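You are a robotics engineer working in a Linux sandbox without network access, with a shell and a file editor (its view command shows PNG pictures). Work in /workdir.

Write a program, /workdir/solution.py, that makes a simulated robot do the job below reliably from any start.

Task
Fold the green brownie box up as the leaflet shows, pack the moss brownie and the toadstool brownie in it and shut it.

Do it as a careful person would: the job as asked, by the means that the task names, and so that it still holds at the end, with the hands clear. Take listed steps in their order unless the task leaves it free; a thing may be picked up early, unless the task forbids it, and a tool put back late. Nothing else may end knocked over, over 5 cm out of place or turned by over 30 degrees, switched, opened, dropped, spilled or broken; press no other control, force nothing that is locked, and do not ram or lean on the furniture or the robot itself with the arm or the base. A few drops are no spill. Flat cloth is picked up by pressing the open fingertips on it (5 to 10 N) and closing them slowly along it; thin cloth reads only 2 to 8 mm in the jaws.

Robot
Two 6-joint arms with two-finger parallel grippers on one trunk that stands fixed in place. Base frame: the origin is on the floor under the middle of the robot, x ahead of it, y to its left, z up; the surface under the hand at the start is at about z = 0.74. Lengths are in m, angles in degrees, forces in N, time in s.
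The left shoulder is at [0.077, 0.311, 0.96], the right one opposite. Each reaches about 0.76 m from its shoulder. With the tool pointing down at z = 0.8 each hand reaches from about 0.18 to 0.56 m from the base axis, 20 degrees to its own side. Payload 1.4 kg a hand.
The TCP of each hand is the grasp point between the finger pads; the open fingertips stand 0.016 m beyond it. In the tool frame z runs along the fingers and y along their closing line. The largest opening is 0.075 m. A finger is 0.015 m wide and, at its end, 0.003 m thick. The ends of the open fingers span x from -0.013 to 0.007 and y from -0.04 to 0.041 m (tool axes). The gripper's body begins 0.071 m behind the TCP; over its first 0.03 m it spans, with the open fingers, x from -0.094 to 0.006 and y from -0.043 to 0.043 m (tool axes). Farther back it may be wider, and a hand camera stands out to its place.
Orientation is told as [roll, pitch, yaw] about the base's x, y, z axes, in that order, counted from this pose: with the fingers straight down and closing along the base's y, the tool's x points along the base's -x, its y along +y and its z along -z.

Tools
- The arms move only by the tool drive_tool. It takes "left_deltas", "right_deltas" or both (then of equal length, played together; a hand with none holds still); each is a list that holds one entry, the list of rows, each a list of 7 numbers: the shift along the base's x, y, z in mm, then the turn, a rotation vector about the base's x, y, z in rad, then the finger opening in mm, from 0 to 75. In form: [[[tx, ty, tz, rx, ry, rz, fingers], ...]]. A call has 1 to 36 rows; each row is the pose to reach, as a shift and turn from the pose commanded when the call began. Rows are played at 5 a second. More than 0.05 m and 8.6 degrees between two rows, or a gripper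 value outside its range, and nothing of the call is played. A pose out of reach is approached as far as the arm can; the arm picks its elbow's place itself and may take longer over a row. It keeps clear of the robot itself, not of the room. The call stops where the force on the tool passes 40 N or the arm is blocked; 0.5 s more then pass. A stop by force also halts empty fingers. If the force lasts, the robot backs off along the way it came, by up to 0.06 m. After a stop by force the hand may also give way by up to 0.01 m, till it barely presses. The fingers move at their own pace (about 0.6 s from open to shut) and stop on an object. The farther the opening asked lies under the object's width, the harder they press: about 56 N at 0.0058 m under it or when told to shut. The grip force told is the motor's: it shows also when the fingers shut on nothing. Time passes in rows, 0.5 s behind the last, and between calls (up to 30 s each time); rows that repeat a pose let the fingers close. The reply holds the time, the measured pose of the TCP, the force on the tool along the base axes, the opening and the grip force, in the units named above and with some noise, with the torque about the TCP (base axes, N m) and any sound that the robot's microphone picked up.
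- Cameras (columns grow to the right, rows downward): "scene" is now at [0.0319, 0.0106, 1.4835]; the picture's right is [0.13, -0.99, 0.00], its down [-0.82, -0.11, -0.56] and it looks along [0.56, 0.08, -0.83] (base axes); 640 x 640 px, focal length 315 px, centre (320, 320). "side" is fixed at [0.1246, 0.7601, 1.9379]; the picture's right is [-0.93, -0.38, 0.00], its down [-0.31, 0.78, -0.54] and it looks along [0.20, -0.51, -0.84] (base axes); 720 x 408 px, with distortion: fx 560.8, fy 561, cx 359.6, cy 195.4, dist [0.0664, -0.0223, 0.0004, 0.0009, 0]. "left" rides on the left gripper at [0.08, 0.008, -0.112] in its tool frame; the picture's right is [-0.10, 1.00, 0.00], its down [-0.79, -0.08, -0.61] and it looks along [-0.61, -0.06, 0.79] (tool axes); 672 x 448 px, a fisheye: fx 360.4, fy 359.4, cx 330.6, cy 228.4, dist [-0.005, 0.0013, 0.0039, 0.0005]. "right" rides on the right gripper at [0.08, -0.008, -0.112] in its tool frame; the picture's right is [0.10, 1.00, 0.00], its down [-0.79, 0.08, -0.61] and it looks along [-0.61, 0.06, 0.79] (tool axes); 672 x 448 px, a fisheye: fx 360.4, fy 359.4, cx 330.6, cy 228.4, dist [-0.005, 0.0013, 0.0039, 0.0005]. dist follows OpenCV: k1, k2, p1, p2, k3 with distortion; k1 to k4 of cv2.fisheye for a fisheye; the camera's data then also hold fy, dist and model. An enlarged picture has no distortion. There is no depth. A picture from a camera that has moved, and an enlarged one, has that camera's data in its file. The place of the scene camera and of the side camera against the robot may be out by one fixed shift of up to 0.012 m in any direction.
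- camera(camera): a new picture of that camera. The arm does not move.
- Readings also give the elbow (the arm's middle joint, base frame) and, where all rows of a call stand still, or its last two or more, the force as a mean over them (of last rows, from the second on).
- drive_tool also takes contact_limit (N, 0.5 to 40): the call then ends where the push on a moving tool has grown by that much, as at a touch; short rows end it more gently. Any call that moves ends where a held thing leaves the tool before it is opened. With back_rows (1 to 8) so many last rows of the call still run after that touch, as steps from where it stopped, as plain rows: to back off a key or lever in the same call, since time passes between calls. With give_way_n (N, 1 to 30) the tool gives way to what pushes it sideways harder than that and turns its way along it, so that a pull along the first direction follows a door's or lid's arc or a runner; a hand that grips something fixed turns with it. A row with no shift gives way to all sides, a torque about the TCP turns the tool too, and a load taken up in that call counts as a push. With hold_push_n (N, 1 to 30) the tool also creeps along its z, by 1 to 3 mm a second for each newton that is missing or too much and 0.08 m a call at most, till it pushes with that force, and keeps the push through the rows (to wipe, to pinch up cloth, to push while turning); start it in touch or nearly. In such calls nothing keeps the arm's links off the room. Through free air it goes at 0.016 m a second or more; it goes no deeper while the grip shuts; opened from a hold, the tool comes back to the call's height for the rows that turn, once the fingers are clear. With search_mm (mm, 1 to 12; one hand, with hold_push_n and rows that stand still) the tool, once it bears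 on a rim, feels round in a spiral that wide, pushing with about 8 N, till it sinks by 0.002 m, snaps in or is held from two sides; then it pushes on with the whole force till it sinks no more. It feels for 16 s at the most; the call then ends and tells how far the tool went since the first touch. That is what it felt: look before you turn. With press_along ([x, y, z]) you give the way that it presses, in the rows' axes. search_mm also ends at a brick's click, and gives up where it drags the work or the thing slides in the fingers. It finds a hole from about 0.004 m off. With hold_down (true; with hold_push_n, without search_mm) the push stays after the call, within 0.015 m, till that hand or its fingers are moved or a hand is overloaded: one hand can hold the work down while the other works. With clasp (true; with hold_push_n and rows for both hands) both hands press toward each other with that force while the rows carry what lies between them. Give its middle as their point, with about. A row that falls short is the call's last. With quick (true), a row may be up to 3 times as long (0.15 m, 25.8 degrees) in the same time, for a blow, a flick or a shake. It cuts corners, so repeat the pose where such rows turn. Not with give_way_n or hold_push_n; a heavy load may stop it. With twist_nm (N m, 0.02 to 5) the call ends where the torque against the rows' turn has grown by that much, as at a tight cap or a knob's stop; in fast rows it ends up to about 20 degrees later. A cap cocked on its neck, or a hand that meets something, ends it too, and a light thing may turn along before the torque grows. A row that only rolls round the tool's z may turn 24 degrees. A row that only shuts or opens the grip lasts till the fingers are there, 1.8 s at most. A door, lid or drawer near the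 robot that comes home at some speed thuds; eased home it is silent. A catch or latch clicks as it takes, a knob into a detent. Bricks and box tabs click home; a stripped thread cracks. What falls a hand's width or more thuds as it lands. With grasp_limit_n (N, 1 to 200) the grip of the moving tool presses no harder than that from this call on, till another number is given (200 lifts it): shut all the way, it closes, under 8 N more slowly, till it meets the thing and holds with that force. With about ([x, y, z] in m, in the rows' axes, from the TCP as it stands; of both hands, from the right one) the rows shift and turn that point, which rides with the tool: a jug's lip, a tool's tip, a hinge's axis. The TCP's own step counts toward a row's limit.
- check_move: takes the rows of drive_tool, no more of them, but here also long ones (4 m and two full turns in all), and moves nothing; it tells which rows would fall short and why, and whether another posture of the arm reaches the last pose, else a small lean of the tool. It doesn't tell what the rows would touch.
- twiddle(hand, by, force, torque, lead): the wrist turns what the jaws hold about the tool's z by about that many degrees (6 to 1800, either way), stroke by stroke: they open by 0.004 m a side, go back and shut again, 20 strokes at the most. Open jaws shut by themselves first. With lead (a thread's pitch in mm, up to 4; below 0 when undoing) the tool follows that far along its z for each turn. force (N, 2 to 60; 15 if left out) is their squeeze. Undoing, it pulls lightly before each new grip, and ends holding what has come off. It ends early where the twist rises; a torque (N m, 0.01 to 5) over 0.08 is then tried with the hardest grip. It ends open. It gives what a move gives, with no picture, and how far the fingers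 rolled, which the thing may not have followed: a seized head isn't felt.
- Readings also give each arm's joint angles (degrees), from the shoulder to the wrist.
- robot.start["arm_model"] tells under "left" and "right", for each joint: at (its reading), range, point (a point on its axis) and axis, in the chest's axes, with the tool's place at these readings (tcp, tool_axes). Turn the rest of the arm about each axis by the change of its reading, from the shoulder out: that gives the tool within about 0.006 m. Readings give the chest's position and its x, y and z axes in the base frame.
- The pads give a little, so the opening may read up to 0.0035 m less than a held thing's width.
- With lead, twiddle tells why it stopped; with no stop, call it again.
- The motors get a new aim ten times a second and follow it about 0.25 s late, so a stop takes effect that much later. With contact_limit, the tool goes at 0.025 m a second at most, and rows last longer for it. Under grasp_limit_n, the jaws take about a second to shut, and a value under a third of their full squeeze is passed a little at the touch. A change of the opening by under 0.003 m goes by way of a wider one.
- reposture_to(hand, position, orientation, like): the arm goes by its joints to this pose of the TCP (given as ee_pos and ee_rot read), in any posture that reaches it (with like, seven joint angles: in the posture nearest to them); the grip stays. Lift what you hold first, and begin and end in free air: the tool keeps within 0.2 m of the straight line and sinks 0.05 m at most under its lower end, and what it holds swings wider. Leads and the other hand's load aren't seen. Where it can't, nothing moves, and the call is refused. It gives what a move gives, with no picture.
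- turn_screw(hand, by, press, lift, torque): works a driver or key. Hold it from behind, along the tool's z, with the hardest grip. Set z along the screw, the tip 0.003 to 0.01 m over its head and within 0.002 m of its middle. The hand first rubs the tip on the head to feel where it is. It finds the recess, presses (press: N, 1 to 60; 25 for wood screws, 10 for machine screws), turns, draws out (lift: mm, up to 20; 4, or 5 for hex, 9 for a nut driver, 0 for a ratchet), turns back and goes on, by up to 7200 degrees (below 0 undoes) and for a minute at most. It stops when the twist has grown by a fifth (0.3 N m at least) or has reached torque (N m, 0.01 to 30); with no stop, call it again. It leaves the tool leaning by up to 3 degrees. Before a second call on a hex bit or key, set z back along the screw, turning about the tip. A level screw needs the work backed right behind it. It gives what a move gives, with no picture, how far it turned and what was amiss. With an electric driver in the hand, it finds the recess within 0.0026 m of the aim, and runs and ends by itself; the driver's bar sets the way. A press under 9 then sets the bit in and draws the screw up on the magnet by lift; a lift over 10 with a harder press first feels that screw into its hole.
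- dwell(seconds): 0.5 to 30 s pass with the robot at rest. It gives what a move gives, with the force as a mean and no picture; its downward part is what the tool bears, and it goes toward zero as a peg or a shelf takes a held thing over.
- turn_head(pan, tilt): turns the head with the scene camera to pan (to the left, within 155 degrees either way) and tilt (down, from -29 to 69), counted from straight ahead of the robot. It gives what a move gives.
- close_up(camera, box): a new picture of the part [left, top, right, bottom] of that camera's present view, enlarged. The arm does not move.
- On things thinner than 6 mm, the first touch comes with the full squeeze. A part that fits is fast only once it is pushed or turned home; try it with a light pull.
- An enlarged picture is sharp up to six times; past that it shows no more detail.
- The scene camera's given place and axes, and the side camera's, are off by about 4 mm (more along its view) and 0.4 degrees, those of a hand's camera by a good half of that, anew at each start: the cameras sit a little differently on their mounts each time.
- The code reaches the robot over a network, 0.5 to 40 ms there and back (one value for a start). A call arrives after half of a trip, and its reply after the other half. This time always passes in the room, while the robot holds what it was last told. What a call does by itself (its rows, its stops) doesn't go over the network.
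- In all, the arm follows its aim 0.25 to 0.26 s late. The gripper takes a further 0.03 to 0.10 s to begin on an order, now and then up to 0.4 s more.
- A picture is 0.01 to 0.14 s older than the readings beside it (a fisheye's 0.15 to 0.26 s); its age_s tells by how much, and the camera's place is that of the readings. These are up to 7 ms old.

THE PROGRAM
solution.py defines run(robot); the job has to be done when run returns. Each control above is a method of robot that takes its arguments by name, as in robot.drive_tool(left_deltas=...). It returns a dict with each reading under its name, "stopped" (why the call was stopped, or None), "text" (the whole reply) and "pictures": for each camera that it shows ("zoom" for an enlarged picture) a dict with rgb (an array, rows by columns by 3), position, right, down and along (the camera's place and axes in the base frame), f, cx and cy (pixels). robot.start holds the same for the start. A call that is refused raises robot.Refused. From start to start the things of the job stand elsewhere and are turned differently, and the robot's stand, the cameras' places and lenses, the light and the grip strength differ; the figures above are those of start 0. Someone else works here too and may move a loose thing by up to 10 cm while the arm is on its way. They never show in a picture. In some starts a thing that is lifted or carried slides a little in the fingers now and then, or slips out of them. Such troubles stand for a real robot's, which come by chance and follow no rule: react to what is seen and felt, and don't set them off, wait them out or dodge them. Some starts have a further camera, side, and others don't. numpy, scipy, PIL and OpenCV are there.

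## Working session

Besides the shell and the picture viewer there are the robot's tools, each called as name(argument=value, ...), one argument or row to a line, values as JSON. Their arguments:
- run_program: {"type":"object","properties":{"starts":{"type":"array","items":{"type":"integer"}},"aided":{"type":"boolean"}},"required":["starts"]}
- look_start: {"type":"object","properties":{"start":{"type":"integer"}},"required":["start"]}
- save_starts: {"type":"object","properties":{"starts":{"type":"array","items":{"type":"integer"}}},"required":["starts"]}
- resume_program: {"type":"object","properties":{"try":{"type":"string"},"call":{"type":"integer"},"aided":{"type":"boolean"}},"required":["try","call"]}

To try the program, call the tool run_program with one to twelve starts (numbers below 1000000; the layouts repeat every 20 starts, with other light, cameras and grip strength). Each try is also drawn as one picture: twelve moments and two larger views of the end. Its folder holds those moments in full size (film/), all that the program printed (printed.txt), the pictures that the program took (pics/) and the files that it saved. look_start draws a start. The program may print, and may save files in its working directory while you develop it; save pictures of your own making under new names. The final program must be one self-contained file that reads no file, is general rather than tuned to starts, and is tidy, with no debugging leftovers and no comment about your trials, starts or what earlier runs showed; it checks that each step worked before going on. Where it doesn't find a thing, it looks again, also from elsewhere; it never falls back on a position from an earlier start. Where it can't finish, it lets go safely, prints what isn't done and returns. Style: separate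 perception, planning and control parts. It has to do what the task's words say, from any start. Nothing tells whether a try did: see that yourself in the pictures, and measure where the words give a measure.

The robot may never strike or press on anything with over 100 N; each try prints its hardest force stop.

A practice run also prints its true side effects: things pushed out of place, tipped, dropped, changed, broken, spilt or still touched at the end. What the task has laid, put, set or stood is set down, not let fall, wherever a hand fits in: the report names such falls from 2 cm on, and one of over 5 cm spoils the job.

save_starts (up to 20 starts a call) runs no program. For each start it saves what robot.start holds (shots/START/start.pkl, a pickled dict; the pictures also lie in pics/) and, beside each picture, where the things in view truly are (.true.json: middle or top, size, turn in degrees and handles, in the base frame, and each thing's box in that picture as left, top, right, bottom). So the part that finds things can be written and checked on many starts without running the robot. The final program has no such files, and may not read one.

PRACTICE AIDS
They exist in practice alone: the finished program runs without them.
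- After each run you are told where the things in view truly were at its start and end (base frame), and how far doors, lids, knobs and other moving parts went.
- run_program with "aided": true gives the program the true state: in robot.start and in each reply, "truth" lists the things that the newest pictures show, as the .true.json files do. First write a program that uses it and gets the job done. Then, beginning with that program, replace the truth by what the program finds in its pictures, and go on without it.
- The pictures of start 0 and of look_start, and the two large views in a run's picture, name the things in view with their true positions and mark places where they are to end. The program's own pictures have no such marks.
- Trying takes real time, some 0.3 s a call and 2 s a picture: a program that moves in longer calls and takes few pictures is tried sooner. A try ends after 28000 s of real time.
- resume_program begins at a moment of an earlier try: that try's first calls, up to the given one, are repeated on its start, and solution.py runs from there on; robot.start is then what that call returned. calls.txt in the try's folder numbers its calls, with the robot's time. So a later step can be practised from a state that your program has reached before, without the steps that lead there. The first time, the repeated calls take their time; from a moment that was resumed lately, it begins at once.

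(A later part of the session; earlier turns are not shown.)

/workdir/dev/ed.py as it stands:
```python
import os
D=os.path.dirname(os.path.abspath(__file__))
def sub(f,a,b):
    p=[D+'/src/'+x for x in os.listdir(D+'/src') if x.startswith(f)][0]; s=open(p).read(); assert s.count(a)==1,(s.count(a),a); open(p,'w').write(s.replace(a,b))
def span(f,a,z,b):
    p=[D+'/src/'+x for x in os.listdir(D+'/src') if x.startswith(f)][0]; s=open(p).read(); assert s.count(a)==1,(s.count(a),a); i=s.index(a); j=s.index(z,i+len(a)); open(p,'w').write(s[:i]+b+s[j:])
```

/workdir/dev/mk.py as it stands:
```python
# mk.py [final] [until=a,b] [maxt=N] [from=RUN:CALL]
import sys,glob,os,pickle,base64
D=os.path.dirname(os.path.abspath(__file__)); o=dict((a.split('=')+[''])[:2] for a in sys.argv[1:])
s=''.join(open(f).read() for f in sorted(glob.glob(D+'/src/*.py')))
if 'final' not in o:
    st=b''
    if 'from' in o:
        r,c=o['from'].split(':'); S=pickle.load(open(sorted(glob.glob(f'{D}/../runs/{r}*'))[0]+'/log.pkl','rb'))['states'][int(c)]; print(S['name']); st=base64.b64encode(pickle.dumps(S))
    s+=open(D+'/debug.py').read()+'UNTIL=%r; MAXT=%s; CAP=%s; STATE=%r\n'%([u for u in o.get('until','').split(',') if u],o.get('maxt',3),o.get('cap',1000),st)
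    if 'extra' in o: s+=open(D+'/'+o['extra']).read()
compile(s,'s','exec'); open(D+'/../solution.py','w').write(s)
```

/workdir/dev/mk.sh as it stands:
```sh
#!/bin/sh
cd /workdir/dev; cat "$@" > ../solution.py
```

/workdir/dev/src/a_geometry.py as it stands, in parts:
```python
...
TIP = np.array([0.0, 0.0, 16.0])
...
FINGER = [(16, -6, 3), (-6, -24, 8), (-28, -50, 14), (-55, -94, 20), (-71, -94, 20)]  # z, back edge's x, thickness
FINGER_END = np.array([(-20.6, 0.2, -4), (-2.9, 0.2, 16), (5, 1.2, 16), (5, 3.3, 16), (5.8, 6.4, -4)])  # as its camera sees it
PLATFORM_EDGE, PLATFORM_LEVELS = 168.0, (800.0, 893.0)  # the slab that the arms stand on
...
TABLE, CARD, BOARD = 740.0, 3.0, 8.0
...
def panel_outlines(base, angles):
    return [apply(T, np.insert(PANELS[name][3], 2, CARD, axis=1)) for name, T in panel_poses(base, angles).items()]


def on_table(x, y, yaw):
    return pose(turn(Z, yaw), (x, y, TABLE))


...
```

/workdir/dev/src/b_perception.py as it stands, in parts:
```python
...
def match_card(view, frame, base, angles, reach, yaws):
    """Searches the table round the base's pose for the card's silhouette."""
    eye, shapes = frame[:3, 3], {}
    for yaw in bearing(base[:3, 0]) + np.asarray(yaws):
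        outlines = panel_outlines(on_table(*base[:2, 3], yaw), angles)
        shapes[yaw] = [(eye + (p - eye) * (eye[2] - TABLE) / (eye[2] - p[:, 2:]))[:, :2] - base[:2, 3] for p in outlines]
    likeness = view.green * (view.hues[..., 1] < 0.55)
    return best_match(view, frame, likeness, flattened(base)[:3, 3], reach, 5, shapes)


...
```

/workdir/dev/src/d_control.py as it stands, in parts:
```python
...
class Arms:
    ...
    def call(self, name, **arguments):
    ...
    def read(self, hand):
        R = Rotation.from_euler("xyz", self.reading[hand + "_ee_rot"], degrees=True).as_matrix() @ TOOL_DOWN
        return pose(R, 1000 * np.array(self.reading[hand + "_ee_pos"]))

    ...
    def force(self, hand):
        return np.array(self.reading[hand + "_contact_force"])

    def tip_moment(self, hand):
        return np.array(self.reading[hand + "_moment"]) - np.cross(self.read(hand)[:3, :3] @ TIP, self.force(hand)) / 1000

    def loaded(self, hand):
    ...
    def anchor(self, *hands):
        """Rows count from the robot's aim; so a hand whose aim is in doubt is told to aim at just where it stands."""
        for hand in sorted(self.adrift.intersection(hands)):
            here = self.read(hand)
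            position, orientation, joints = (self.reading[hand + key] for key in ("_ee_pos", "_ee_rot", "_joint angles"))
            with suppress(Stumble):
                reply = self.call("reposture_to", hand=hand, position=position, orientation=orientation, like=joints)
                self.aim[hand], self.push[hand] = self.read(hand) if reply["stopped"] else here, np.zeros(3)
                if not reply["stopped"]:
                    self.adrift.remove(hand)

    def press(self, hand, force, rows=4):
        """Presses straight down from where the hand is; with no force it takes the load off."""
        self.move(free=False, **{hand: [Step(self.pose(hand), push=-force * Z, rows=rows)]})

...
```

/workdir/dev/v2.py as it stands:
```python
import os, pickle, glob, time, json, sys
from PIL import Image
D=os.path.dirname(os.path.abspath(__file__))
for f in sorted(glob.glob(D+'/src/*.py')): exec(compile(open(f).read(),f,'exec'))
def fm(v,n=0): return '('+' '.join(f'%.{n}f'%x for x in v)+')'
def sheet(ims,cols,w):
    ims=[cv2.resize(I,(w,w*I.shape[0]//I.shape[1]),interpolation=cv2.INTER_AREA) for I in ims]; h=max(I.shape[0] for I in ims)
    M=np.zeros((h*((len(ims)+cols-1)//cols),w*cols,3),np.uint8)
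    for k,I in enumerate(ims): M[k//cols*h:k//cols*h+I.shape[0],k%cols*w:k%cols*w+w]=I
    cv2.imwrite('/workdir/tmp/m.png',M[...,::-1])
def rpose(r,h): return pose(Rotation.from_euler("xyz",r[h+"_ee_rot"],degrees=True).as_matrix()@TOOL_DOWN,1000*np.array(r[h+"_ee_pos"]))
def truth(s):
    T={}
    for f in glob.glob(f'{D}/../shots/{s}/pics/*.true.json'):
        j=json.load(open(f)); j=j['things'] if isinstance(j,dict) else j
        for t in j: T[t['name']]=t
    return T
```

```bash
cd /workdir/dev && cat > /tmp/e3.py <<'E'
import sys; sys.path.insert(0,'/workdir/dev')
from ed import *
sub('a','(5.8, 6.4, -4)])  # as its camera sees it','(5.8, 6.4, -4)])  # its outline')
sub('b','''        outlines = panel_outlines(on_table(*base[:2, 3], yaw), angles)
        shapes[yaw] = [(eye + (p - eye) * (eye[2] - TABLE) / (eye[2] - p[:, 2:]))[:, :2] - base[:2, 3] for p in outlines]
''','''        shapes[yaw] = [(eye + (p - eye) * (eye[2] - TABLE) / (eye[2] - p[:, 2:]))[:, :2] - base[:2, 3]
                       for p in panel_outlines(on_table(*base[:2, 3], yaw), angles)]
''')
sub('d','''        return np.array(self.reading[hand + "_moment"]) - np.cross(self.read(hand)[:3, :3] @ TIP, self.force(hand)) / 1000
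''','''        return self.reading[hand + "_moment"] - np.cross(self.read(hand)[:3, :3] @ TIP, self.force(hand)) / 1000
''')
span('d','''            here = self.read(hand)
            position''','''    def press(self''','''            here, reading = self.read(hand), self.reading
            with suppress(Stumble):
                stopped = self.call("reposture_to", hand=hand, position=reading[hand + "_ee_pos"],
                                    orientation=reading[hand + "_ee_rot"], like=reading[hand + "_joint angles"])["stopped"]
                self.aim[hand], self.push[hand] = self.read(hand) if stopped else here, np.zeros(3)
                if not stopped:
                    self.adrift.remove(hand)

''')
sub('d','''                stopped = self.call("reposture_to", hand=hand, position=reading[hand + "_ee_pos"],
                                    orientation=reading[hand + "_ee_rot"], like=reading[hand + "_joint angles"])["stopped"]
                self.aim[hand], self.push[hand] = self.read(hand) if stopped else here, np.zeros(3)
                if not stopped:
''','''                reply = self.call("reposture_to", hand=hand, position=reading[hand + "_ee_pos"],
                                  orientation=reading[hand + "_ee_rot"], like=reading[hand + "_joint angles"])
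                self.aim[hand], self.push[hand] = self.read(hand) if reply["stopped"] else here, np.zeros(3)
                if not reply["stopped"]:
''')
E
python3 /tmp/e3.py && awk 'length>120{print FILENAME":"FNR": "length": "$0}' src/*.py; python3 mk.py maxt=8 cap=1150 && timeout 500 python3 dry.py 13 2>&1 | tail -5
```

```text
fold the flap up             t 481 done=True joint 12@471 hands 48@473 body 52@471 card -1@469 table 99@469
pack the moss brownie        t 516 done=True joint 7@491 hands 191@484 body 70@484 card -1@490 table 99@484
pack the toadstool brownie   t 544 done=True joint 4@491 hands 219@491 body 75@486 card 1@490 table 99@486
tuck the lid in              t 578 done=True joint 14@549 hands 79@568 body 76@545 card -1@550 table 99@545
press the lid shut           t 611 done=True joint 22@609 hands 62@603 body 75@609 card -1@603 table 99@603
```

run_program(
  starts=[141,142,146,147,148,149,151,153,154,158,160,165],
  aided=true,
)

```text
start 141: the program ran to its end; ended at 777 s after 457 calls; force stops 0; side effects: none; picture: runs/060_start141/film.png
truly, at the start (base frame, m): green brownie box middle [0.27, -0.127, 0.741], turned -177.0 degrees; moss brownie middle [0.402, 0.192, 0.758], turned -113.0 degrees; green brownie box inside top [0.27, -0.129, 0.743], turned -177.0 degrees; toadstool brownie middle [0.513, 0.146, 0.758], turned -113.0 degrees; cottage door middle [0.358, 0.472, 0.775], turned -90.0 degrees; forked fir half middle [0.408, 0.462, 0.788], turned -90.0 degrees; pointed fir half middle [0.458, 0.462, 0.792], turned -90.0 degrees; green brownie box left side middle [0.373, -0.122, 0.741], turned to -0.0 degrees (shut 90.0, open 0.0); wafer ridge roll middle [0.248, 0.42, 0.76], turned 0.0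 degrees; cottage fence middle [0.358, 0.375, 0.771], turned -90.0 degrees; green brownie box back wall middle [0.276, -0.23, 0.741], turned to -0.0 degrees (shut 90.0, open 0.0); green brownie box left back ear middle [0.378, -0.219, 0.741], turned to 0.0 degrees (shut 90.0, open 0.0); fir drying rack middle [0.408, 0.41, 0.749], turned -90.0 degrees; green brownie box front wall middle [0.265, -0.024, 0.741], turned to -0.0 degrees (shut 90.0, open 0.0); forked fir half middle [0.408, 0.358, 0.788], turned -90.0 degrees; marble wafer board middle [0.248, 0.42, 0.748], turned -90.0 degrees
truly, at the end (base frame, m): green brownie box middle [0.414, -0.105, 0.741], turned 177.0 degrees; moss brownie middle [0.386, -0.115, 0.753], turned 178.0 degrees; green brownie box inside top [0.414, -0.106, 0.743], turned 177.0 degrees; toadstool brownie middle [0.446, -0.12, 0.753], turned 177.0 degrees; wafer ridge roll middle [0.248, 0.42, 0.76], turned 0.0 degrees; cottage door middle [0.358, 0.472, 0.775], turned -90.0 degrees; cottage fence middle [0.358, 0.375, 0.771], turned -90.0 degrees; marble wafer board middle [0.248, 0.42, 0.748], turned -90.0 degrees; forked fir half middle [0.408, 0.462, 0.788], turned -90.0 degrees; forked fir half middle [0.408, 0.358, 0.788], turned -90.0 degrees; fir drying rack middle [0.408, 0.41, 0.749], turned -90.0 degrees; pointed fir half middle [0.458, 0.462, 0.792], turned -90.0 degrees; pointed fir half middle [0.458, 0.358, 0.792], turned -90.0 degrees; green brownie box right back ear middle [0.369, -0.171, 0.773], turned to 89.5 degrees (shut 90.0, open 0.0); green brownie box back wall middle [0.411, -0.177, 0.773], turned to 88.1 degrees (shut 90.0, open 0.0); marble brownie board middle [0.458, 0.169, 0.744], turned -113.0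 degrees
truly, parts that move: green brownie box left side turns from 90 (shut) to 0 (open) degrees: -0 at the start, -0 to 160.6 on the way, 89.8 at the end; green brownie box back wall turns from 90 (shut) to 0 (open) degrees: -0 at the start, -2.1 to 90.4 on the way, 88.1 at the end; green brownie box left back ear turns from 90 (shut) to 0 (open) degrees: 0 at the start, -76.3 to 150.9 on the way, 89.5 at the end; green brownie box front wall turns from 90 (shut) to 0 (open) degrees: -0 at the start, -6.6 to 90.4 on the way, 89.6 at the end; green brownie box lid flap turns from 90 (shut) to 0 (open) degrees: -0 at the start, -17.9 to 120.6 on the way, 85.2 at the end; green brownie box lid turns from 90 (shut) to 0 (open) degrees: -0 at the start, -1.9 to 94.8 on the way, 94.7 at the end; green brownie box right lid wing turns from 90 (shut) to 0 (open) degrees: 0 at the start, -0.7 to 157.5 on the way, 93.7 at the end; green brownie box left lid wing turns from 90 (shut) to 0 (open) degrees: 0 at the start, -0.3 to 156.1 on the way, 92.7 at the end
The box is folded, packed and shut.

start 142: the program ran to its end; ended at 703 s after 399 calls; force stops 0; side effects: none; picture: runs/060_start142/film.png
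truly, at the start (base frame, m): green brownie box middle [0.368, -0.106, 0.741], turned -179.0 degrees; moss brownie middle [0.259, 0.208, 0.758], turned -93.0 degrees; green brownie box inside top [0.368, -0.108, 0.743], turned -179.0 degrees; toadstool brownie middle [0.379, 0.202, 0.758], turned -93.0 degrees; marble brownie board middle [0.319, 0.205, 0.744], turned -93.0 degrees; forked fir half middle [0.408, 0.358, 0.788], turned -90.0 degrees; cottage fence middle [0.358, 0.375, 0.771], turned -90.0 degrees; green brownie box lid flap middle [0.375, -0.401, 0.741], turned to -0.0 degrees (shut 90.0, open 0.0); pointed fir half middle [0.458, 0.358, 0.792], turned -90.0 degrees; green brownie box right lid wing middle [0.282, -0.313, 0.741], turned to 0.0 degrees (shut 90.0, open 0.0); green brownie box inner wall middle [0.365, 0.066, 0.741], turned to -0.0 degrees (shut 90.0, open 0.0); green brownie box lid middle [0.373, -0.308, 0.741], turned to -0.0 degrees (shut 90.0, open 0.0); green brownie box wall top middle [0.366, 0.032, 0.741], turned to -0.0 degrees (shut 90.0, open 0.0); wafer ridge roll middle [0.248, 0.42, 0.76], turned 0.0 degrees; fir drying rack middle [0.408, 0.41, 0.749], turned -90.0 degrees; marble wafer board middle [0.248, 0.42, 0.748], turned -90.0 degrees
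truly, at the end (base frame, m): green brownie box middle [0.4, -0.105, 0.741], turned -178.0 degrees; moss brownie middle [0.369, -0.118, 0.753], turned -176.0 degrees; green brownie box inside top [0.4, -0.106, 0.743], turned -178.0 degrees; toadstool brownie middle [0.429, -0.117, 0.753], turned -178.0 degrees; wafer ridge roll middle [0.248, 0.42, 0.76], turned 0.0 degrees; cottage door middle [0.358, 0.472, 0.775], turned -90.0 degrees; marble wafer board middle [0.248, 0.42, 0.748], turned -90.0 degrees; cottage fence middle [0.358, 0.375, 0.771], turned -90.0 degrees; forked fir half middle [0.408, 0.462, 0.788], turned -90.0 degrees; forked fir half middle [0.408, 0.358, 0.788], turned -90.0 degrees; fir drying rack middle [0.408, 0.41, 0.749], turned -90.0 degrees; pointed fir half middle [0.458, 0.462, 0.792], turned -90.0 degrees; pointed fir half middle [0.458, 0.358, 0.792], turned -90.0 degrees; marble brownie board middle [0.319, 0.205, 0.744], turned -93.0 degrees; green brownie box right back ear middle [0.361, -0.174, 0.773], turned to 89.5 degrees (shut 90.0, open 0.0); green brownie box back wall middle [0.402, -0.177, 0.773], turned to 88.2 degrees (shut 90.0, open 0.0)
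truly, parts that move: green brownie box lid flap turns from 90 (shut) to 0 (open) degrees: -0 at the start, -20.2 to 120.9 on the way, 85.2 at the end; green brownie box right lid wing turns from 90 (shut) to 0 (open) degrees: 0 at the start, 0 to 158.3 on the way, 93.7 at the end; green brownie box inner wall turns from 90 (shut) to 0 (open) degrees: -0 at the start, -0 to 109 on the way, 97.8 at the end; green brownie box lid turns from 90 (shut) to 0 (open) degrees: -0 at the start, -0.7 to 94.8 on the way, 94.7 at the end; green brownie box wall top turns from 90 (shut) to 0 (open) degrees: -0 at the start, -0.3 to 97.4 on the way, 81.5 at the end; green brownie box right back ear turns from 90 (shut) to 0 (open) degrees: 0 at the start, -77.5 to 152.9 on the way, 89.5 at the end; green brownie box right side turns from 90 (shut) to 0 (open) degrees: -0 at the start, -0 to 161 on the way, 90.9 at the end; green brownie box back wall turns from 90 (shut) to 0 (open) degrees: -0 at the start, -2.1 to 90.4 on the way, 88.2 at the end
The box is folded, packed and shut.

start 146: the program ran to its end; ended at 705 s after 401 calls; force stops 0; side effects: none; picture: runs/060_start146/film.png
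truly, at the start (base frame, m): green brownie box middle [0.448, -0.182, 0.741], turned 156.0 degrees; moss brownie middle [0.554, 0.151, 0.758], turned -120.0 degrees; green brownie box inside top [0.448, -0.183, 0.743], turned 156.0 degrees; toadstool brownie middle [0.658, 0.092, 0.758], turned -120.0 degrees; green brownie box right side middle [0.354, -0.14, 0.741], turned to -0.0 degrees (shut 90.0, open 0.0); green brownie box right back ear middle [0.315, -0.229, 0.741], turned to 0.0 degrees (shut 90.0, open 0.0); green brownie box back wall middle [0.407, -0.276, 0.741], turned to -0.0 degrees (shut 90.0, open 0.0); green brownie box right front ear middle [0.394, -0.051, 0.741], turned to -0.0 degrees (shut 90.0, open 0.0); wafer ridge roll middle [0.348, 0.37, 0.76], turned 0.0 degrees; green brownie box front wall middle [0.49, -0.087, 0.741], turned to -0.0 degrees (shut 90.0, open 0.0); marble wafer board middle [0.348, 0.37, 0.748], turned -90.0 degrees; green brownie box right lid wing middle [0.283, -0.332, 0.741], turned to 0.0 degrees (shut 90.0, open 0.0); green brownie box wall top middle [0.504, -0.055, 0.741], turned to -0.0 degrees (shut 90.0, open 0.0); green brownie box left side middle [0.543, -0.223, 0.741], turned to -0.0 degrees (shut 90.0, open 0.0); green brownie box lid middle [0.367, -0.366, 0.741], turned to -0.0 degrees (shut 90.0, open 0.0); cottage door middle [0.458, 0.422, 0.775], turned -90.0 degrees
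truly, at the end (base frame, m): green brownie box middle [0.418, -0.096, 0.741], turned -178.0 degrees; moss brownie middle [0.388, -0.106, 0.753], turned -178.0 degrees; green brownie box inside top [0.418, -0.098, 0.743], turned -178.0 degrees; toadstool brownie middle [0.449, -0.106, 0.753], turned -177.0 degrees; wafer ridge roll middle [0.348, 0.37, 0.76], turned 0.0 degrees; marble wafer board middle [0.348, 0.37, 0.748], turned -90.0 degrees; cottage door middle [0.458, 0.422, 0.775], turned -90.0 degrees; cottage fence middle [0.458, 0.325, 0.771], turned -90.0 degrees; forked fir half middle [0.508, 0.412, 0.788], turned -90.0 degrees; forked fir half middle [0.508, 0.308, 0.788], turned -90.0 degrees; fir drying rack middle [0.508, 0.36, 0.749], turned -90.0 degrees; pointed fir half middle [0.558, 0.412, 0.792], turned -90.0 degrees; green brownie box right back ear middle [0.378, -0.166, 0.773], turned to 89.5 degrees (shut 90.0, open 0.0); green brownie box back wall middle [0.42, -0.169, 0.773], turned to 88.1 degrees (shut 90.0, open 0.0); pointed fir half middle [0.558, 0.308, 0.792], turned -90.0 degrees; green brownie box left back ear middle [0.462, -0.163, 0.773], turned to 89.5 degrees (shut 90.0, open 0.0)
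truly, parts that move: green brownie box right side turns from 90 (shut) to 0 (open) degrees: -0 at the start, -0 to 160.8 on the way, 90.6 at the end; green brownie box right back ear turns from 90 (shut) to 0 (open) degrees: 0 at the start, -76.9 to 152.7 on the way, 89.5 at the end; green brownie box back wall turns from 90 (shut) to 0 (open) degrees: -0 at the start, -2.3 to 90.4 on the way, 88.1 at the end; green brownie box right front ear turns from 90 (shut) to 0 (open) degrees: -0 at the start, -76.9 to 150.8 on the way, 89.6 at the end; green brownie box front wall turns from 90 (shut) to 0 (open) degrees: -0 at the start, -6.5 to 90.4 on the way, 89.6 at the end; green brownie box right lid wing turns from 90 (shut) to 0 (open) degrees: 0 at the start, 0 to 157.2 on the way, 93.4 at the end; green brownie box wall top turns from 90 (shut) to 0 (open) degrees: -0 at the start, -0.3 to 97.3 on the way, 82.3 at the end; green brownie box left side turns from 90 (shut) to 0 (open) degrees: -0 at the start, -0 to 160.2 on the way, 89.8 at the end
The box is folded, packed and shut.

start 147: the program ran to its end; ended at 779 s after 446 calls; force stops 0; side effects: none; picture: runs/060_start147/film.png
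truly, at the start (base frame, m): green brownie box middle [0.272, -0.033, 0.741], turned 167.0 degrees; moss brownie middle [0.417, 0.313, 0.758], turned 108.0 degrees; green brownie box inside top [0.272, -0.034, 0.743], turned 167.0 degrees; toadstool brownie middle [0.303, 0.275, 0.758], turned 108.0 degrees; green brownie box front wall middle [0.295, 0.068, 0.741], turned to -0.0 degrees (shut 90.0, open 0.0); marble brownie board middle [0.36, 0.294, 0.744], turned 108.0 degrees; green brownie box wall top middle [0.302, 0.102, 0.741], turned to -0.0 degrees (shut 90.0, open 0.0); green brownie box right front ear middle [0.193, 0.085, 0.741], turned to -0.0 degrees (shut 90.0, open 0.0); green brownie box right side middle [0.171, -0.01, 0.741], turned to -0.0 degrees (shut 90.0, open 0.0); green brownie box inner wall middle [0.31, 0.136, 0.741], turned to -0.0 degrees (shut 90.0, open 0.0); green brownie box left front ear middle [0.394, 0.04, 0.741], turned to -0.0 degrees (shut 90.0, open 0.0); green brownie box left side middle [0.373, -0.055, 0.741], turned to -0.0 degrees (shut 90.0, open 0.0); green brownie box back wall middle [0.25, -0.133, 0.741], turned to -0.0 degrees (shut 90.0, open 0.0); green brownie box right back ear middle [0.15, -0.106, 0.741], turned to 0.0 degrees (shut 90.0, open 0.0); cottage fence middle [0.358, 0.475, 0.771], turned -90.0 degrees; forked fir half middle [0.408, 0.458, 0.788], turned -90.0 degrees
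truly, at the end (base frame, m): green brownie box middle [0.403, -0.109, 0.741], turned 179.0 degrees; moss brownie middle [0.373, -0.12, 0.753], turned 0.0 degrees; green brownie box inside top [0.403, -0.11, 0.743], turned 179.0 degrees; toadstool brownie middle [0.434, -0.118, 0.753], turned -1.0 degrees; cottage fence middle [0.358, 0.475, 0.771], turned -90.0 degrees; wafer ridge roll middle [0.248, 0.52, 0.76], turned 0.0 degrees; forked fir half middle [0.408, 0.458, 0.788], turned -90.0 degrees; marble wafer board middle [0.248, 0.52, 0.748], turned -90.0 degrees; cottage door middle [0.358, 0.572, 0.775], turned -90.0 degrees; pointed fir half middle [0.458, 0.458, 0.792], turned -90.0 degrees; forked fir half middle [0.408, 0.562, 0.788], turned -90.0 degrees; fir drying rack middle [0.408, 0.51, 0.749], turned -90.0 degrees; marble brownie board middle [0.36, 0.294, 0.744], turned 108.0 degrees; pointed fir half middle [0.458, 0.562, 0.792], turned -90.0 degrees; green brownie box right back ear middle [0.36, -0.177, 0.773], turned to 89.5 degrees (shut 90.0, open 0.0); green brownie box back wall middle [0.402, -0.181, 0.773], turned to 88.1 degrees (shut 90.0, open 0.0)
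truly, parts that move: green brownie box front wall turns from 90 (shut) to 0 (open) degrees: -0 at the start, -9.1 to 90.4 on the way, 89.6 at the end; green brownie box wall top turns from 90 (shut) to 0 (open) degrees: -0 at the start, -0.3 to 97.3 on the way, 81.5 at the end; green brownie box right front ear turns from 90 (shut) to 0 (open) degrees: -0 at the start, -77.7 to 150.4 on the way, 89.6 at the end; green brownie box right side turns from 90 (shut) to 0 (open) degrees: -0 at the start, -0 to 161 on the way, 89.8 at the end; green brownie box inner wall turns from 90 (shut) to 0 (open) degrees: -0 at the start, -0 to 108.4 on the way, 97.8 at the end; green brownie box left front ear turns from 90 (shut) to 0 (open) degrees: -0 at the start, -74.9 to 151.3 on the way, 89.6 at the end; green brownie box left side turns from 90 (shut) to 0 (open) degrees: -0 at the start, -0 to 160.2 on the way, 89.8 at the end; green brownie box back wall turns from 90 (shut) to 0 (open) degrees: -0 at the start, -2.2 to 90.4 on the way, 88.1 at the end
The box is folded, packed and shut.

start 148: the program ran to its end; ended at 714 s after 411 calls; force stops 0; side effects: none; picture: runs/060_start148/film.png
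truly, at the start (base frame, m): green brownie box middle [0.405, -0.176, 0.741], turned 158.0 degrees; moss brownie middle [0.344, 0.172, 0.758], turned -105.0 degrees; green brownie box inside top [0.405, -0.178, 0.743], turned 158.0 degrees; toadstool brownie middle [0.46, 0.142, 0.758], turned -105.0 degrees; green brownie box right side middle [0.31, -0.138, 0.741], turned to -0.0 degrees (shut 90.0, open 0.0); green brownie box right front ear middle [0.346, -0.047, 0.741], turned to -0.0 degrees (shut 90.0, open 0.0); green brownie box right back ear middle [0.274, -0.229, 0.741], turned to 0.0 degrees (shut 90.0, open 0.0); marble brownie board middle [0.402, 0.157, 0.744], turned -105.0 degrees; green brownie box front wall middle [0.444, -0.08, 0.741], turned to -0.0 degrees (shut 90.0, open 0.0); green brownie box back wall middle [0.367, -0.272, 0.741], turned to -0.0 degrees (shut 90.0, open 0.0); green brownie box wall top middle [0.457, -0.048, 0.741], turned to -0.0 degrees (shut 90.0, open 0.0); green brownie box inner wall middle [0.469, -0.016, 0.741], turned to -0.0 degrees (shut 90.0, open 0.0); green brownie box left side middle [0.501, -0.214, 0.741], turned to -0.0 degrees (shut 90.0, open 0.0); green brownie box right lid wing middle [0.246, -0.333, 0.741], turned to 0.0 degrees (shut 90.0, open 0.0); green brownie box left front ear middle [0.537, -0.123, 0.741], turned to -0.0 degrees (shut 90.0, open 0.0); green brownie box lid middle [0.331, -0.363, 0.741], turned to -0.0 degrees (shut 90.0, open 0.0)
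truly, at the end (base frame, m): green brownie box middle [0.417, -0.096, 0.741], turned -180.0 degrees; moss brownie middle [0.387, -0.106, 0.753], turned -177.0 degrees; green brownie box inside top [0.417, -0.098, 0.743], turned -180.0 degrees; toadstool brownie middle [0.448, -0.104, 0.753], turned -180.0 degrees; wafer ridge roll middle [0.248, 0.42, 0.76], turned 0.0 degrees; cottage door middle [0.358, 0.472, 0.775], turned -90.0 degrees; marble wafer board middle [0.248, 0.42, 0.748], turned -90.0 degrees; cottage fence middle [0.358, 0.375, 0.771], turned -90.0 degrees; forked fir half middle [0.408, 0.462, 0.788], turned -90.0 degrees; forked fir half middle [0.408, 0.358, 0.788], turned -90.0 degrees; fir drying rack middle [0.408, 0.41, 0.749], turned -90.0 degrees; pointed fir half middle [0.458, 0.462, 0.792], turned -90.0 degrees; pointed fir half middle [0.458, 0.358, 0.792], turned -90.0 degrees; green brownie box right back ear middle [0.375, -0.165, 0.773], turned to 89.5 degrees (shut 90.0, open 0.0); green brownie box back wall middle [0.418, -0.169, 0.773], turned to 88.1 degrees (shut 90.0, open 0.0); marble brownie board middle [0.402, 0.157, 0.744], turned -105.0 degrees
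truly, parts that move: green brownie box right side turns from 90 (shut) to 0 (open) degrees: -0 at the start, -0 to 160.9 on the way, 89.8 at the end; green brownie box right front ear turns from 90 (shut) to 0 (open) degrees: -0 at the start, -77.2 to 151.6 on the way, 89.6 at the end; green brownie box right back ear turns from 90 (shut) to 0 (open) degrees: 0 at the start, -77.2 to 153.2 on the way, 89.5 at the end; green brownie box front wall turns from 90 (shut) to 0 (open) degrees: -0 at the start, -8.6 to 90.3 on the way, 89.6 at the end; green brownie box back wall turns from 90 (shut) to 0 (open) degrees: -0 at the start, -2 to 90.4 on the way, 88.1 at the end; green brownie box wall top turns from 90 (shut) to 0 (open) degrees: -0 at the start, -0.3 to 96.6 on the way, 81.3 at the end; green brownie box inner wall turns from 90 (shut) to 0 (open) degrees: -0 at the start, -0 to 109.3 on the way, 98 at the end; green brownie box left side turns from 90 (shut) to 0 (open) degrees: -0 at the start, -0 to 160.2 on the way, 89.8 at the end
The box is folded, packed and shut.

start 149: the program ran to its end; ended at 717 s after 411 calls; force stops 0; side effects: none; picture: runs/060_start149/film.png
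truly, at the start (base frame, m): green brownie box middle [0.365, -0.219, 0.741], turned 166.0 degrees; moss brownie middle [0.369, 0.096, 0.758], turned -101.0 degrees; green brownie box inside top [0.364, -0.221, 0.743], turned 166.0 degrees; toadstool brownie middle [0.487, 0.073, 0.758], turned -101.0 degrees; wafer ridge roll middle [0.298, 0.32, 0.76], turned 0.0 degrees; cottage door middle [0.408, 0.372, 0.775], turned -90.0 degrees; green brownie box back wall middle [0.341, -0.32, 0.741], turned to -0.0 degrees (shut 90.0, open 0.0); marble wafer board middle [0.298, 0.32, 0.748], turned -90.0 degrees; green brownie box left back ear middle [0.442, -0.338, 0.741], turned to 0.0 degrees (shut 90.0, open 0.0); green brownie box left side middle [0.465, -0.244, 0.741], turned to -0.0 degrees (shut 90.0, open 0.0); forked fir half middle [0.458, 0.362, 0.788], turned -90.0 degrees; green brownie box right back ear middle [0.242, -0.29, 0.741], turned to 0.0 degrees (shut 90.0, open 0.0); cottage fence middle [0.408, 0.275, 0.771], turned -90.0 degrees; green brownie box lid middle [0.318, -0.415, 0.741], turned to -0.0 degrees (shut 90.0, open 0.0); green brownie box right side middle [0.265, -0.195, 0.741], turned to -0.0 degrees (shut 90.0, open 0.0); green brownie box left lid wing middle [0.405, -0.439, 0.741], turned to 0.0 degrees (shut 90.0, open 0.0)
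truly, at the end (base frame, m): green brownie box middle [0.419, -0.087, 0.741], turned -178.0 degrees; moss brownie middle [0.39, -0.096, 0.753], turned -176.0 degrees; green brownie box inside top [0.419, -0.089, 0.743], turned -178.0 degrees; toadstool brownie middle [0.45, -0.097, 0.753], turned -178.0 degrees; wafer ridge roll middle [0.298, 0.32, 0.76], turned 0.0 degrees; cottage door middle [0.408, 0.372, 0.775], turned -90.0 degrees; marble wafer board middle [0.298, 0.32, 0.748], turned -90.0 degrees; forked fir half middle [0.458, 0.362, 0.788], turned -90.0 degrees; cottage fence middle [0.408, 0.275, 0.771], turned -90.0 degrees; pointed fir half middle [0.508, 0.362, 0.792], turned -90.0 degrees; fir drying rack middle [0.458, 0.31, 0.749], turned -90.0 degrees; forked fir half middle [0.458, 0.258, 0.788], turned -90.0 degrees; pointed fir half middle [0.508, 0.258, 0.792], turned -90.0 degrees; green brownie box right back ear middle [0.38, -0.157, 0.772], turned to 89.5 degrees (shut 90.0, open 0.0); green brownie box back wall middle [0.422, -0.16, 0.773], turned to 88.1 degrees (shut 90.0, open 0.0); green brownie box left back ear middle [0.464, -0.154, 0.773], turned to 89.5 degrees (shut 90.0, open 0.0)
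truly, parts that move: green brownie box back wall turns from 90 (shut) to 0 (open) degrees: -0 at the start, -2.1 to 90.4 on the way, 88.1 at the end; green brownie box left back ear turns from 90 (shut) to 0 (open) degrees: 0 at the start, -74.5 to 150.5 on the way, 89.5 at the end; green brownie box left side turns from 90 (shut) to 0 (open) degrees: -0 at the start, -0 to 160 on the way, 89.3 at the end; green brownie box right back ear turns from 90 (shut) to 0 (open) degrees: 0 at the start, -76.9 to 152.8 on the way, 89.5 at the end; green brownie box lid turns from 90 (shut) to 0 (open) degrees: -0 at the start, -0.5 to 94.8 on the way, 94.7 at the end; green brownie box right side turns from 90 (shut) to 0 (open) degrees: -0 at the start, -0 to 160.8 on the way, 91 at the end; green brownie box left lid wing turns from 90 (shut) to 0 (open) degrees: 0 at the start, 0 to 152.7 on the way, 90.9 at the end; green brownie box right lid wing turns from 90 (shut) to 0 (open) degrees: 0 at the start, -0.2 to 157.1 on the way, 93.4 at the end
The box is folded, packed and shut.

start 151: the program ran to its end; ended at 705 s after 400 calls; force stops 0; side effects: none; picture: runs/060_start151/film.png
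truly, at the start (base frame, m): green brownie box middle [0.394, -0.152, 0.741], turned 169.0 degrees; moss brownie middle [0.406, 0.136, 0.758], turned -91.0 degrees; green brownie box inside top [0.394, -0.153, 0.743], turned 169.0 degrees; toadstool brownie middle [0.526, 0.133, 0.758], turned -91.0 degrees; marble brownie board middle [0.466, 0.135, 0.744], turned -91.0 degrees; green brownie box inner wall middle [0.428, 0.018, 0.741], turned to -0.0 degrees (shut 90.0, open 0.0); green brownie box right side middle [0.293, -0.131, 0.741], turned to -0.0 degrees (shut 90.0, open 0.0); green brownie box wall top middle [0.422, -0.016, 0.741], turned to -0.0 degrees (shut 90.0, open 0.0); green brownie box right front ear middle [0.313, -0.036, 0.741], turned to -0.0 degrees (shut 90.0, open 0.0); green brownie box right back ear middle [0.274, -0.227, 0.741], turned to 0.0 degrees (shut 90.0, open 0.0); cottage fence middle [0.458, 0.375, 0.771], turned -90.0 degrees; forked fir half middle [0.508, 0.358, 0.788], turned -90.0 degrees; green brownie box front wall middle [0.415, -0.05, 0.741], turned to -0.0 degrees (shut 90.0, open 0.0); green brownie box back wall middle [0.374, -0.253, 0.741], turned to -0.0 degrees (shut 90.0, open 0.0); wafer ridge roll middle [0.348, 0.42, 0.76], turned 0.0 degrees; pointed fir half middle [0.558, 0.358, 0.792], turned -90.0 degrees
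truly, at the end (base frame, m): green brownie box middle [0.413, -0.099, 0.741], turned -179.0 degrees; moss brownie middle [0.383, -0.109, 0.753], turned -177.0 degrees; green brownie box inside top [0.413, -0.1, 0.743], turned -179.0 degrees; toadstool brownie middle [0.444, -0.112, 0.753], turned -178.0 degrees; wafer ridge roll middle [0.348, 0.42, 0.76], turned 0.0 degrees; marble wafer board middle [0.348, 0.42, 0.748], turned -90.0 degrees; cottage door middle [0.458, 0.472, 0.775], turned -90.0 degrees; cottage fence middle [0.458, 0.375, 0.771], turned -90.0 degrees; forked fir half middle [0.508, 0.462, 0.788], turned -90.0 degrees; forked fir half middle [0.508, 0.358, 0.788], turned -90.0 degrees; fir drying rack middle [0.508, 0.41, 0.749], turned -90.0 degrees; pointed fir half middle [0.558, 0.462, 0.792], turned -90.0 degrees; green brownie box right back ear middle [0.373, -0.168, 0.773], turned to 89.5 degrees (shut 90.0, open 0.0); pointed fir half middle [0.558, 0.358, 0.792], turned -90.0 degrees; green brownie box back wall middle [0.415, -0.171, 0.773], turned to 88.1 degrees (shut 90.0, open 0.0); green brownie box left back ear middle [0.457, -0.166, 0.773], turned to 89.5 degrees (shut 90.0, open 0.0)
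truly, parts that move: green brownie box inner wall turns from 90 (shut) to 0 (open) degrees: -0 at the start, -0 to 108.6 on the way, 98 at the end; green brownie box right side turns from 90 (shut) to 0 (open) degrees: -0 at the start, -0 to 161 on the way, 89.8 at the end; green brownie box wall top turns from 90 (shut) to 0 (open) degrees: -0 at the start, -0.3 to 96.4 on the way, 81.2 at the end; green brownie box right front ear turns from 90 (shut) to 0 (open) degrees: -0 at the start, -77.7 to 151.3 on the way, 89.6 at the end; green brownie box right back ear turns from 90 (shut) to 0 (open) degrees: 0 at the start, -77.7 to 147.6 on the way, 89.5 at the end; green brownie box front wall turns from 90 (shut) to 0 (open) degrees: -0 at the start, -6.1 to 90.2 on the way, 89.6 at the end; green brownie box back wall turns from 90 (shut) to 0 (open) degrees: -0 at the start, -2.1 to 90.4 on the way, 88.1 at the end; green brownie box lid flap turns from 90 (shut) to 0 (open) degrees: -0 at the start, -18.6 to 121.1 on the way, 85.2 at the end
The box is folded, packed and shut.

start 153: the program ran to its end; ended at 716 s after 413 calls; force stops 0; side effects: none; picture: runs/060_start153/film.png
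truly, at the start (base frame, m): green brownie box middle [0.447, -0.144, 0.741], turned 179.0 degrees; moss brownie middle [0.452, 0.139, 0.758], turned -88.0 degrees; green brownie box inside top [0.447, -0.145, 0.743], turned 179.0 degrees; toadstool brownie middle [0.572, 0.142, 0.758], turned -88.0 degrees; green brownie box right side middle [0.344, -0.141, 0.741], turned to -0.0 degrees (shut 90.0, open 0.0); green brownie box right back ear middle [0.342, -0.239, 0.741], turned to 0.0 degrees (shut 90.0, open 0.0); green brownie box back wall middle [0.445, -0.247, 0.741], turned to -0.0 degrees (shut 90.0, open 0.0); green brownie box right front ear middle [0.347, -0.043, 0.741], turned to -0.0 degrees (shut 90.0, open 0.0); marble brownie board middle [0.512, 0.14, 0.744], turned -88.0 degrees; cottage fence middle [0.458, 0.325, 0.771], turned -90.0 degrees; green brownie box inner wall middle [0.452, 0.029, 0.741], turned to -0.0 degrees (shut 90.0, open 0.0); green brownie box front wall middle [0.45, -0.04, 0.741], turned to -0.0 degrees (shut 90.0, open 0.0); forked fir half middle [0.508, 0.308, 0.788], turned -90.0 degrees; green brownie box right lid wing middle [0.352, -0.346, 0.741], turned to 0.0 degrees (shut 90.0, open 0.0); wafer ridge roll middle [0.348, 0.37, 0.76], turned 0.0 degrees; green brownie box lid middle [0.442, -0.345, 0.741], turned to -0.0 degrees (shut 90.0, open 0.0)
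truly, at the end (base frame, m): green brownie box middle [0.405, -0.102, 0.741], turned 179.0 degrees; moss brownie middle [0.375, -0.113, 0.753], turned 179.0 degrees; green brownie box inside top [0.405, -0.104, 0.743], turned 179.0 degrees; toadstool brownie middle [0.435, -0.113, 0.753], turned 178.0 degrees; wafer ridge roll middle [0.348, 0.37, 0.76], turned 0.0 degrees; marble wafer board middle [0.348, 0.37, 0.748], turned -90.0 degrees; cottage door middle [0.458, 0.422, 0.775], turned -90.0 degrees; cottage fence middle [0.458, 0.325, 0.771], turned -90.0 degrees; forked fir half middle [0.508, 0.412, 0.788], turned -90.0 degrees; forked fir half middle [0.508, 0.308, 0.788], turned -90.0 degrees; fir drying rack middle [0.508, 0.36, 0.749], turned -90.0 degrees; pointed fir half middle [0.558, 0.412, 0.792], turned -90.0 degrees; green brownie box right back ear middle [0.362, -0.17, 0.773], turned to 89.5 degrees (shut 90.0, open 0.0); green brownie box back wall middle [0.404, -0.175, 0.773], turned to 88.1 degrees (shut 90.0, open 0.0); pointed fir half middle [0.558, 0.308, 0.792], turned -90.0 degrees; green brownie box left back ear middle [0.446, -0.171, 0.773], turned to 89.5 degrees (shut 90.0, open 0.0)
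truly, parts that move: green brownie box right side turns from 90 (shut) to 0 (open) degrees: -0 at the start, -0 to 160.9 on the way, 89.8 at the end; green brownie box right back ear turns from 90 (shut) to 0 (open) degrees: 0 at the start, -77.3 to 152.8 on the way, 89.5 at the end; green brownie box back wall turns from 90 (shut) to 0 (open) degrees: -0 at the start, -1.9 to 90.4 on the way, 88.1 at the end; green brownie box right front ear turns from 90 (shut) to 0 (open) degrees: -0 at the start, -77.3 to 151.1 on the way, 89.6 at the end; green brownie box inner wall turns from 90 (shut) to 0 (open) degrees: -0 at the start, -0 to 108.6 on the way, 96.9 at the end; green brownie box front wall turns from 90 (shut) to 0 (open) degrees: -0 at the start, -8.9 to 90.2 on the way, 89.6 at the end; green brownie box right lid wing turns from 90 (shut) to 0 (open) degrees: 0 at the start, -0.6 to 156.7 on the way, 93.1 at the end; green brownie box lid turns from 90 (shut) to 0 (open) degrees: -0 at the start, -0.5 to 94.8 on the way, 94.7 at the end
The box is folded, packed and shut.

start 154: the program ran to its end; ended at 753 s after 432 calls; force stops 0; side effects: none; picture: runs/060_start154/film.png
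truly, at the start (base frame, m): green brownie box middle [0.276, -0.108, 0.741], turned -166.0 degrees; moss brownie middle [0.425, 0.257, 0.758], turned 100.0 degrees; green brownie box inside top [0.276, -0.11, 0.743], turned -166.0 degrees; toadstool brownie middle [0.307, 0.237, 0.758], turned 100.0 degrees; green brownie box front wall middle [0.251, -0.008, 0.741], turned to -0.0 degrees (shut 90.0, open 0.0); green brownie box wall top middle [0.243, 0.026, 0.741], turned to -0.0 degrees (shut 90.0, open 0.0); marble brownie board middle [0.366, 0.247, 0.744], turned 100.0 degrees; green brownie box right side middle [0.176, -0.133, 0.741], turned to -0.0 degrees (shut 90.0, open 0.0); green brownie box right front ear middle [0.153, -0.038, 0.741], turned to -0.0 degrees (shut 90.0, open 0.0); green brownie box left side middle [0.376, -0.083, 0.741], turned to -0.0 degrees (shut 90.0, open 0.0); green brownie box left front ear middle [0.353, 0.011, 0.741], turned to -0.0 degrees (shut 90.0, open 0.0); green brownie box inner wall middle [0.234, 0.059, 0.741], turned to -0.0 degrees (shut 90.0, open 0.0); green brownie box back wall middle [0.301, -0.208, 0.741], turned to -0.0 degrees (shut 90.0, open 0.0); green brownie box right back ear middle [0.2, -0.228, 0.741], turned to 0.0 degrees (shut 90.0, open 0.0); green brownie box left back ear middle [0.4, -0.178, 0.741], turned to 0.0 degrees (shut 90.0, open 0.0); forked fir half middle [0.408, 0.408, 0.788], turned -90.0 degrees
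truly, at the end (base frame, m): green brownie box middle [0.404, -0.1, 0.741], turned -179.0 degrees; moss brownie middle [0.374, -0.117, 0.753], turned 3.0 degrees; green brownie box inside top [0.405, -0.102, 0.743], turned -179.0 degrees; toadstool brownie middle [0.435, -0.112, 0.753], turned 1.0 degrees; wafer ridge roll middle [0.248, 0.47, 0.76], turned 0.0 degrees; cottage fence middle [0.358, 0.425, 0.771], turned -90.0 degrees; marble wafer board middle [0.248, 0.47, 0.748], turned -90.0 degrees; cottage door middle [0.358, 0.522, 0.775], turned -90.0 degrees; forked fir half middle [0.408, 0.408, 0.788], turned -90.0 degrees; forked fir half middle [0.408, 0.512, 0.788], turned -90.0 degrees; fir drying rack middle [0.408, 0.46, 0.749], turned -90.0 degrees; pointed fir half middle [0.458, 0.408, 0.792], turned -90.0 degrees; pointed fir half middle [0.458, 0.512, 0.792], turned -90.0 degrees; marble brownie board middle [0.366, 0.247, 0.744], turned 100.0 degrees; green brownie box right back ear middle [0.365, -0.17, 0.773], turned to 89.5 degrees (shut 90.0, open 0.0); green brownie box back wall middle [0.406, -0.173, 0.773], turned to 88.1 degrees (shut 90.0, open 0.0)
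truly, parts that move: green brownie box front wall turns from 90 (shut) to 0 (open) degrees: -0 at the start, -8 to 90.4 on the way, 89.6 at the end; green brownie box wall top turns from 90 (shut) to 0 (open) degrees: -0 at the start, -0.3 to 97.3 on the way, 82.7 at the end; green brownie box right side turns from 90 (shut) to 0 (open) degrees: -0 at the start, -0 to 160.7 on the way, 90.9 at the end; green brownie box right front ear turns from 90 (shut) to 0 (open) degrees: -0 at the start, -76.7 to 150.5 on the way, 89.6 at the end; green brownie box left side turns from 90 (shut) to 0 (open) degrees: -0 at the start, -0 to 160.3 on the way, 88.9 at the end; green brownie box left front ear turns from 90 (shut) to 0 (open) degrees: -0 at the start, -75.4 to 150.6 on the way, 89.6 at the end; green brownie box inner wall turns from 90 (shut) to 0 (open) degrees: -0 at the start, -0 to 104.1 on the way, 96.6 at the end; green brownie box back wall turns from 90 (shut) to 0 (open) degrees: -0 at the start, -2.4 to 90.4 on the way, 88.1 at the end
The box is folded, packed and shut.

start 158: the program ran to its end; ended at 696 s after 393 calls; force stops 0; side effects: none; picture: runs/060_start158/film.png
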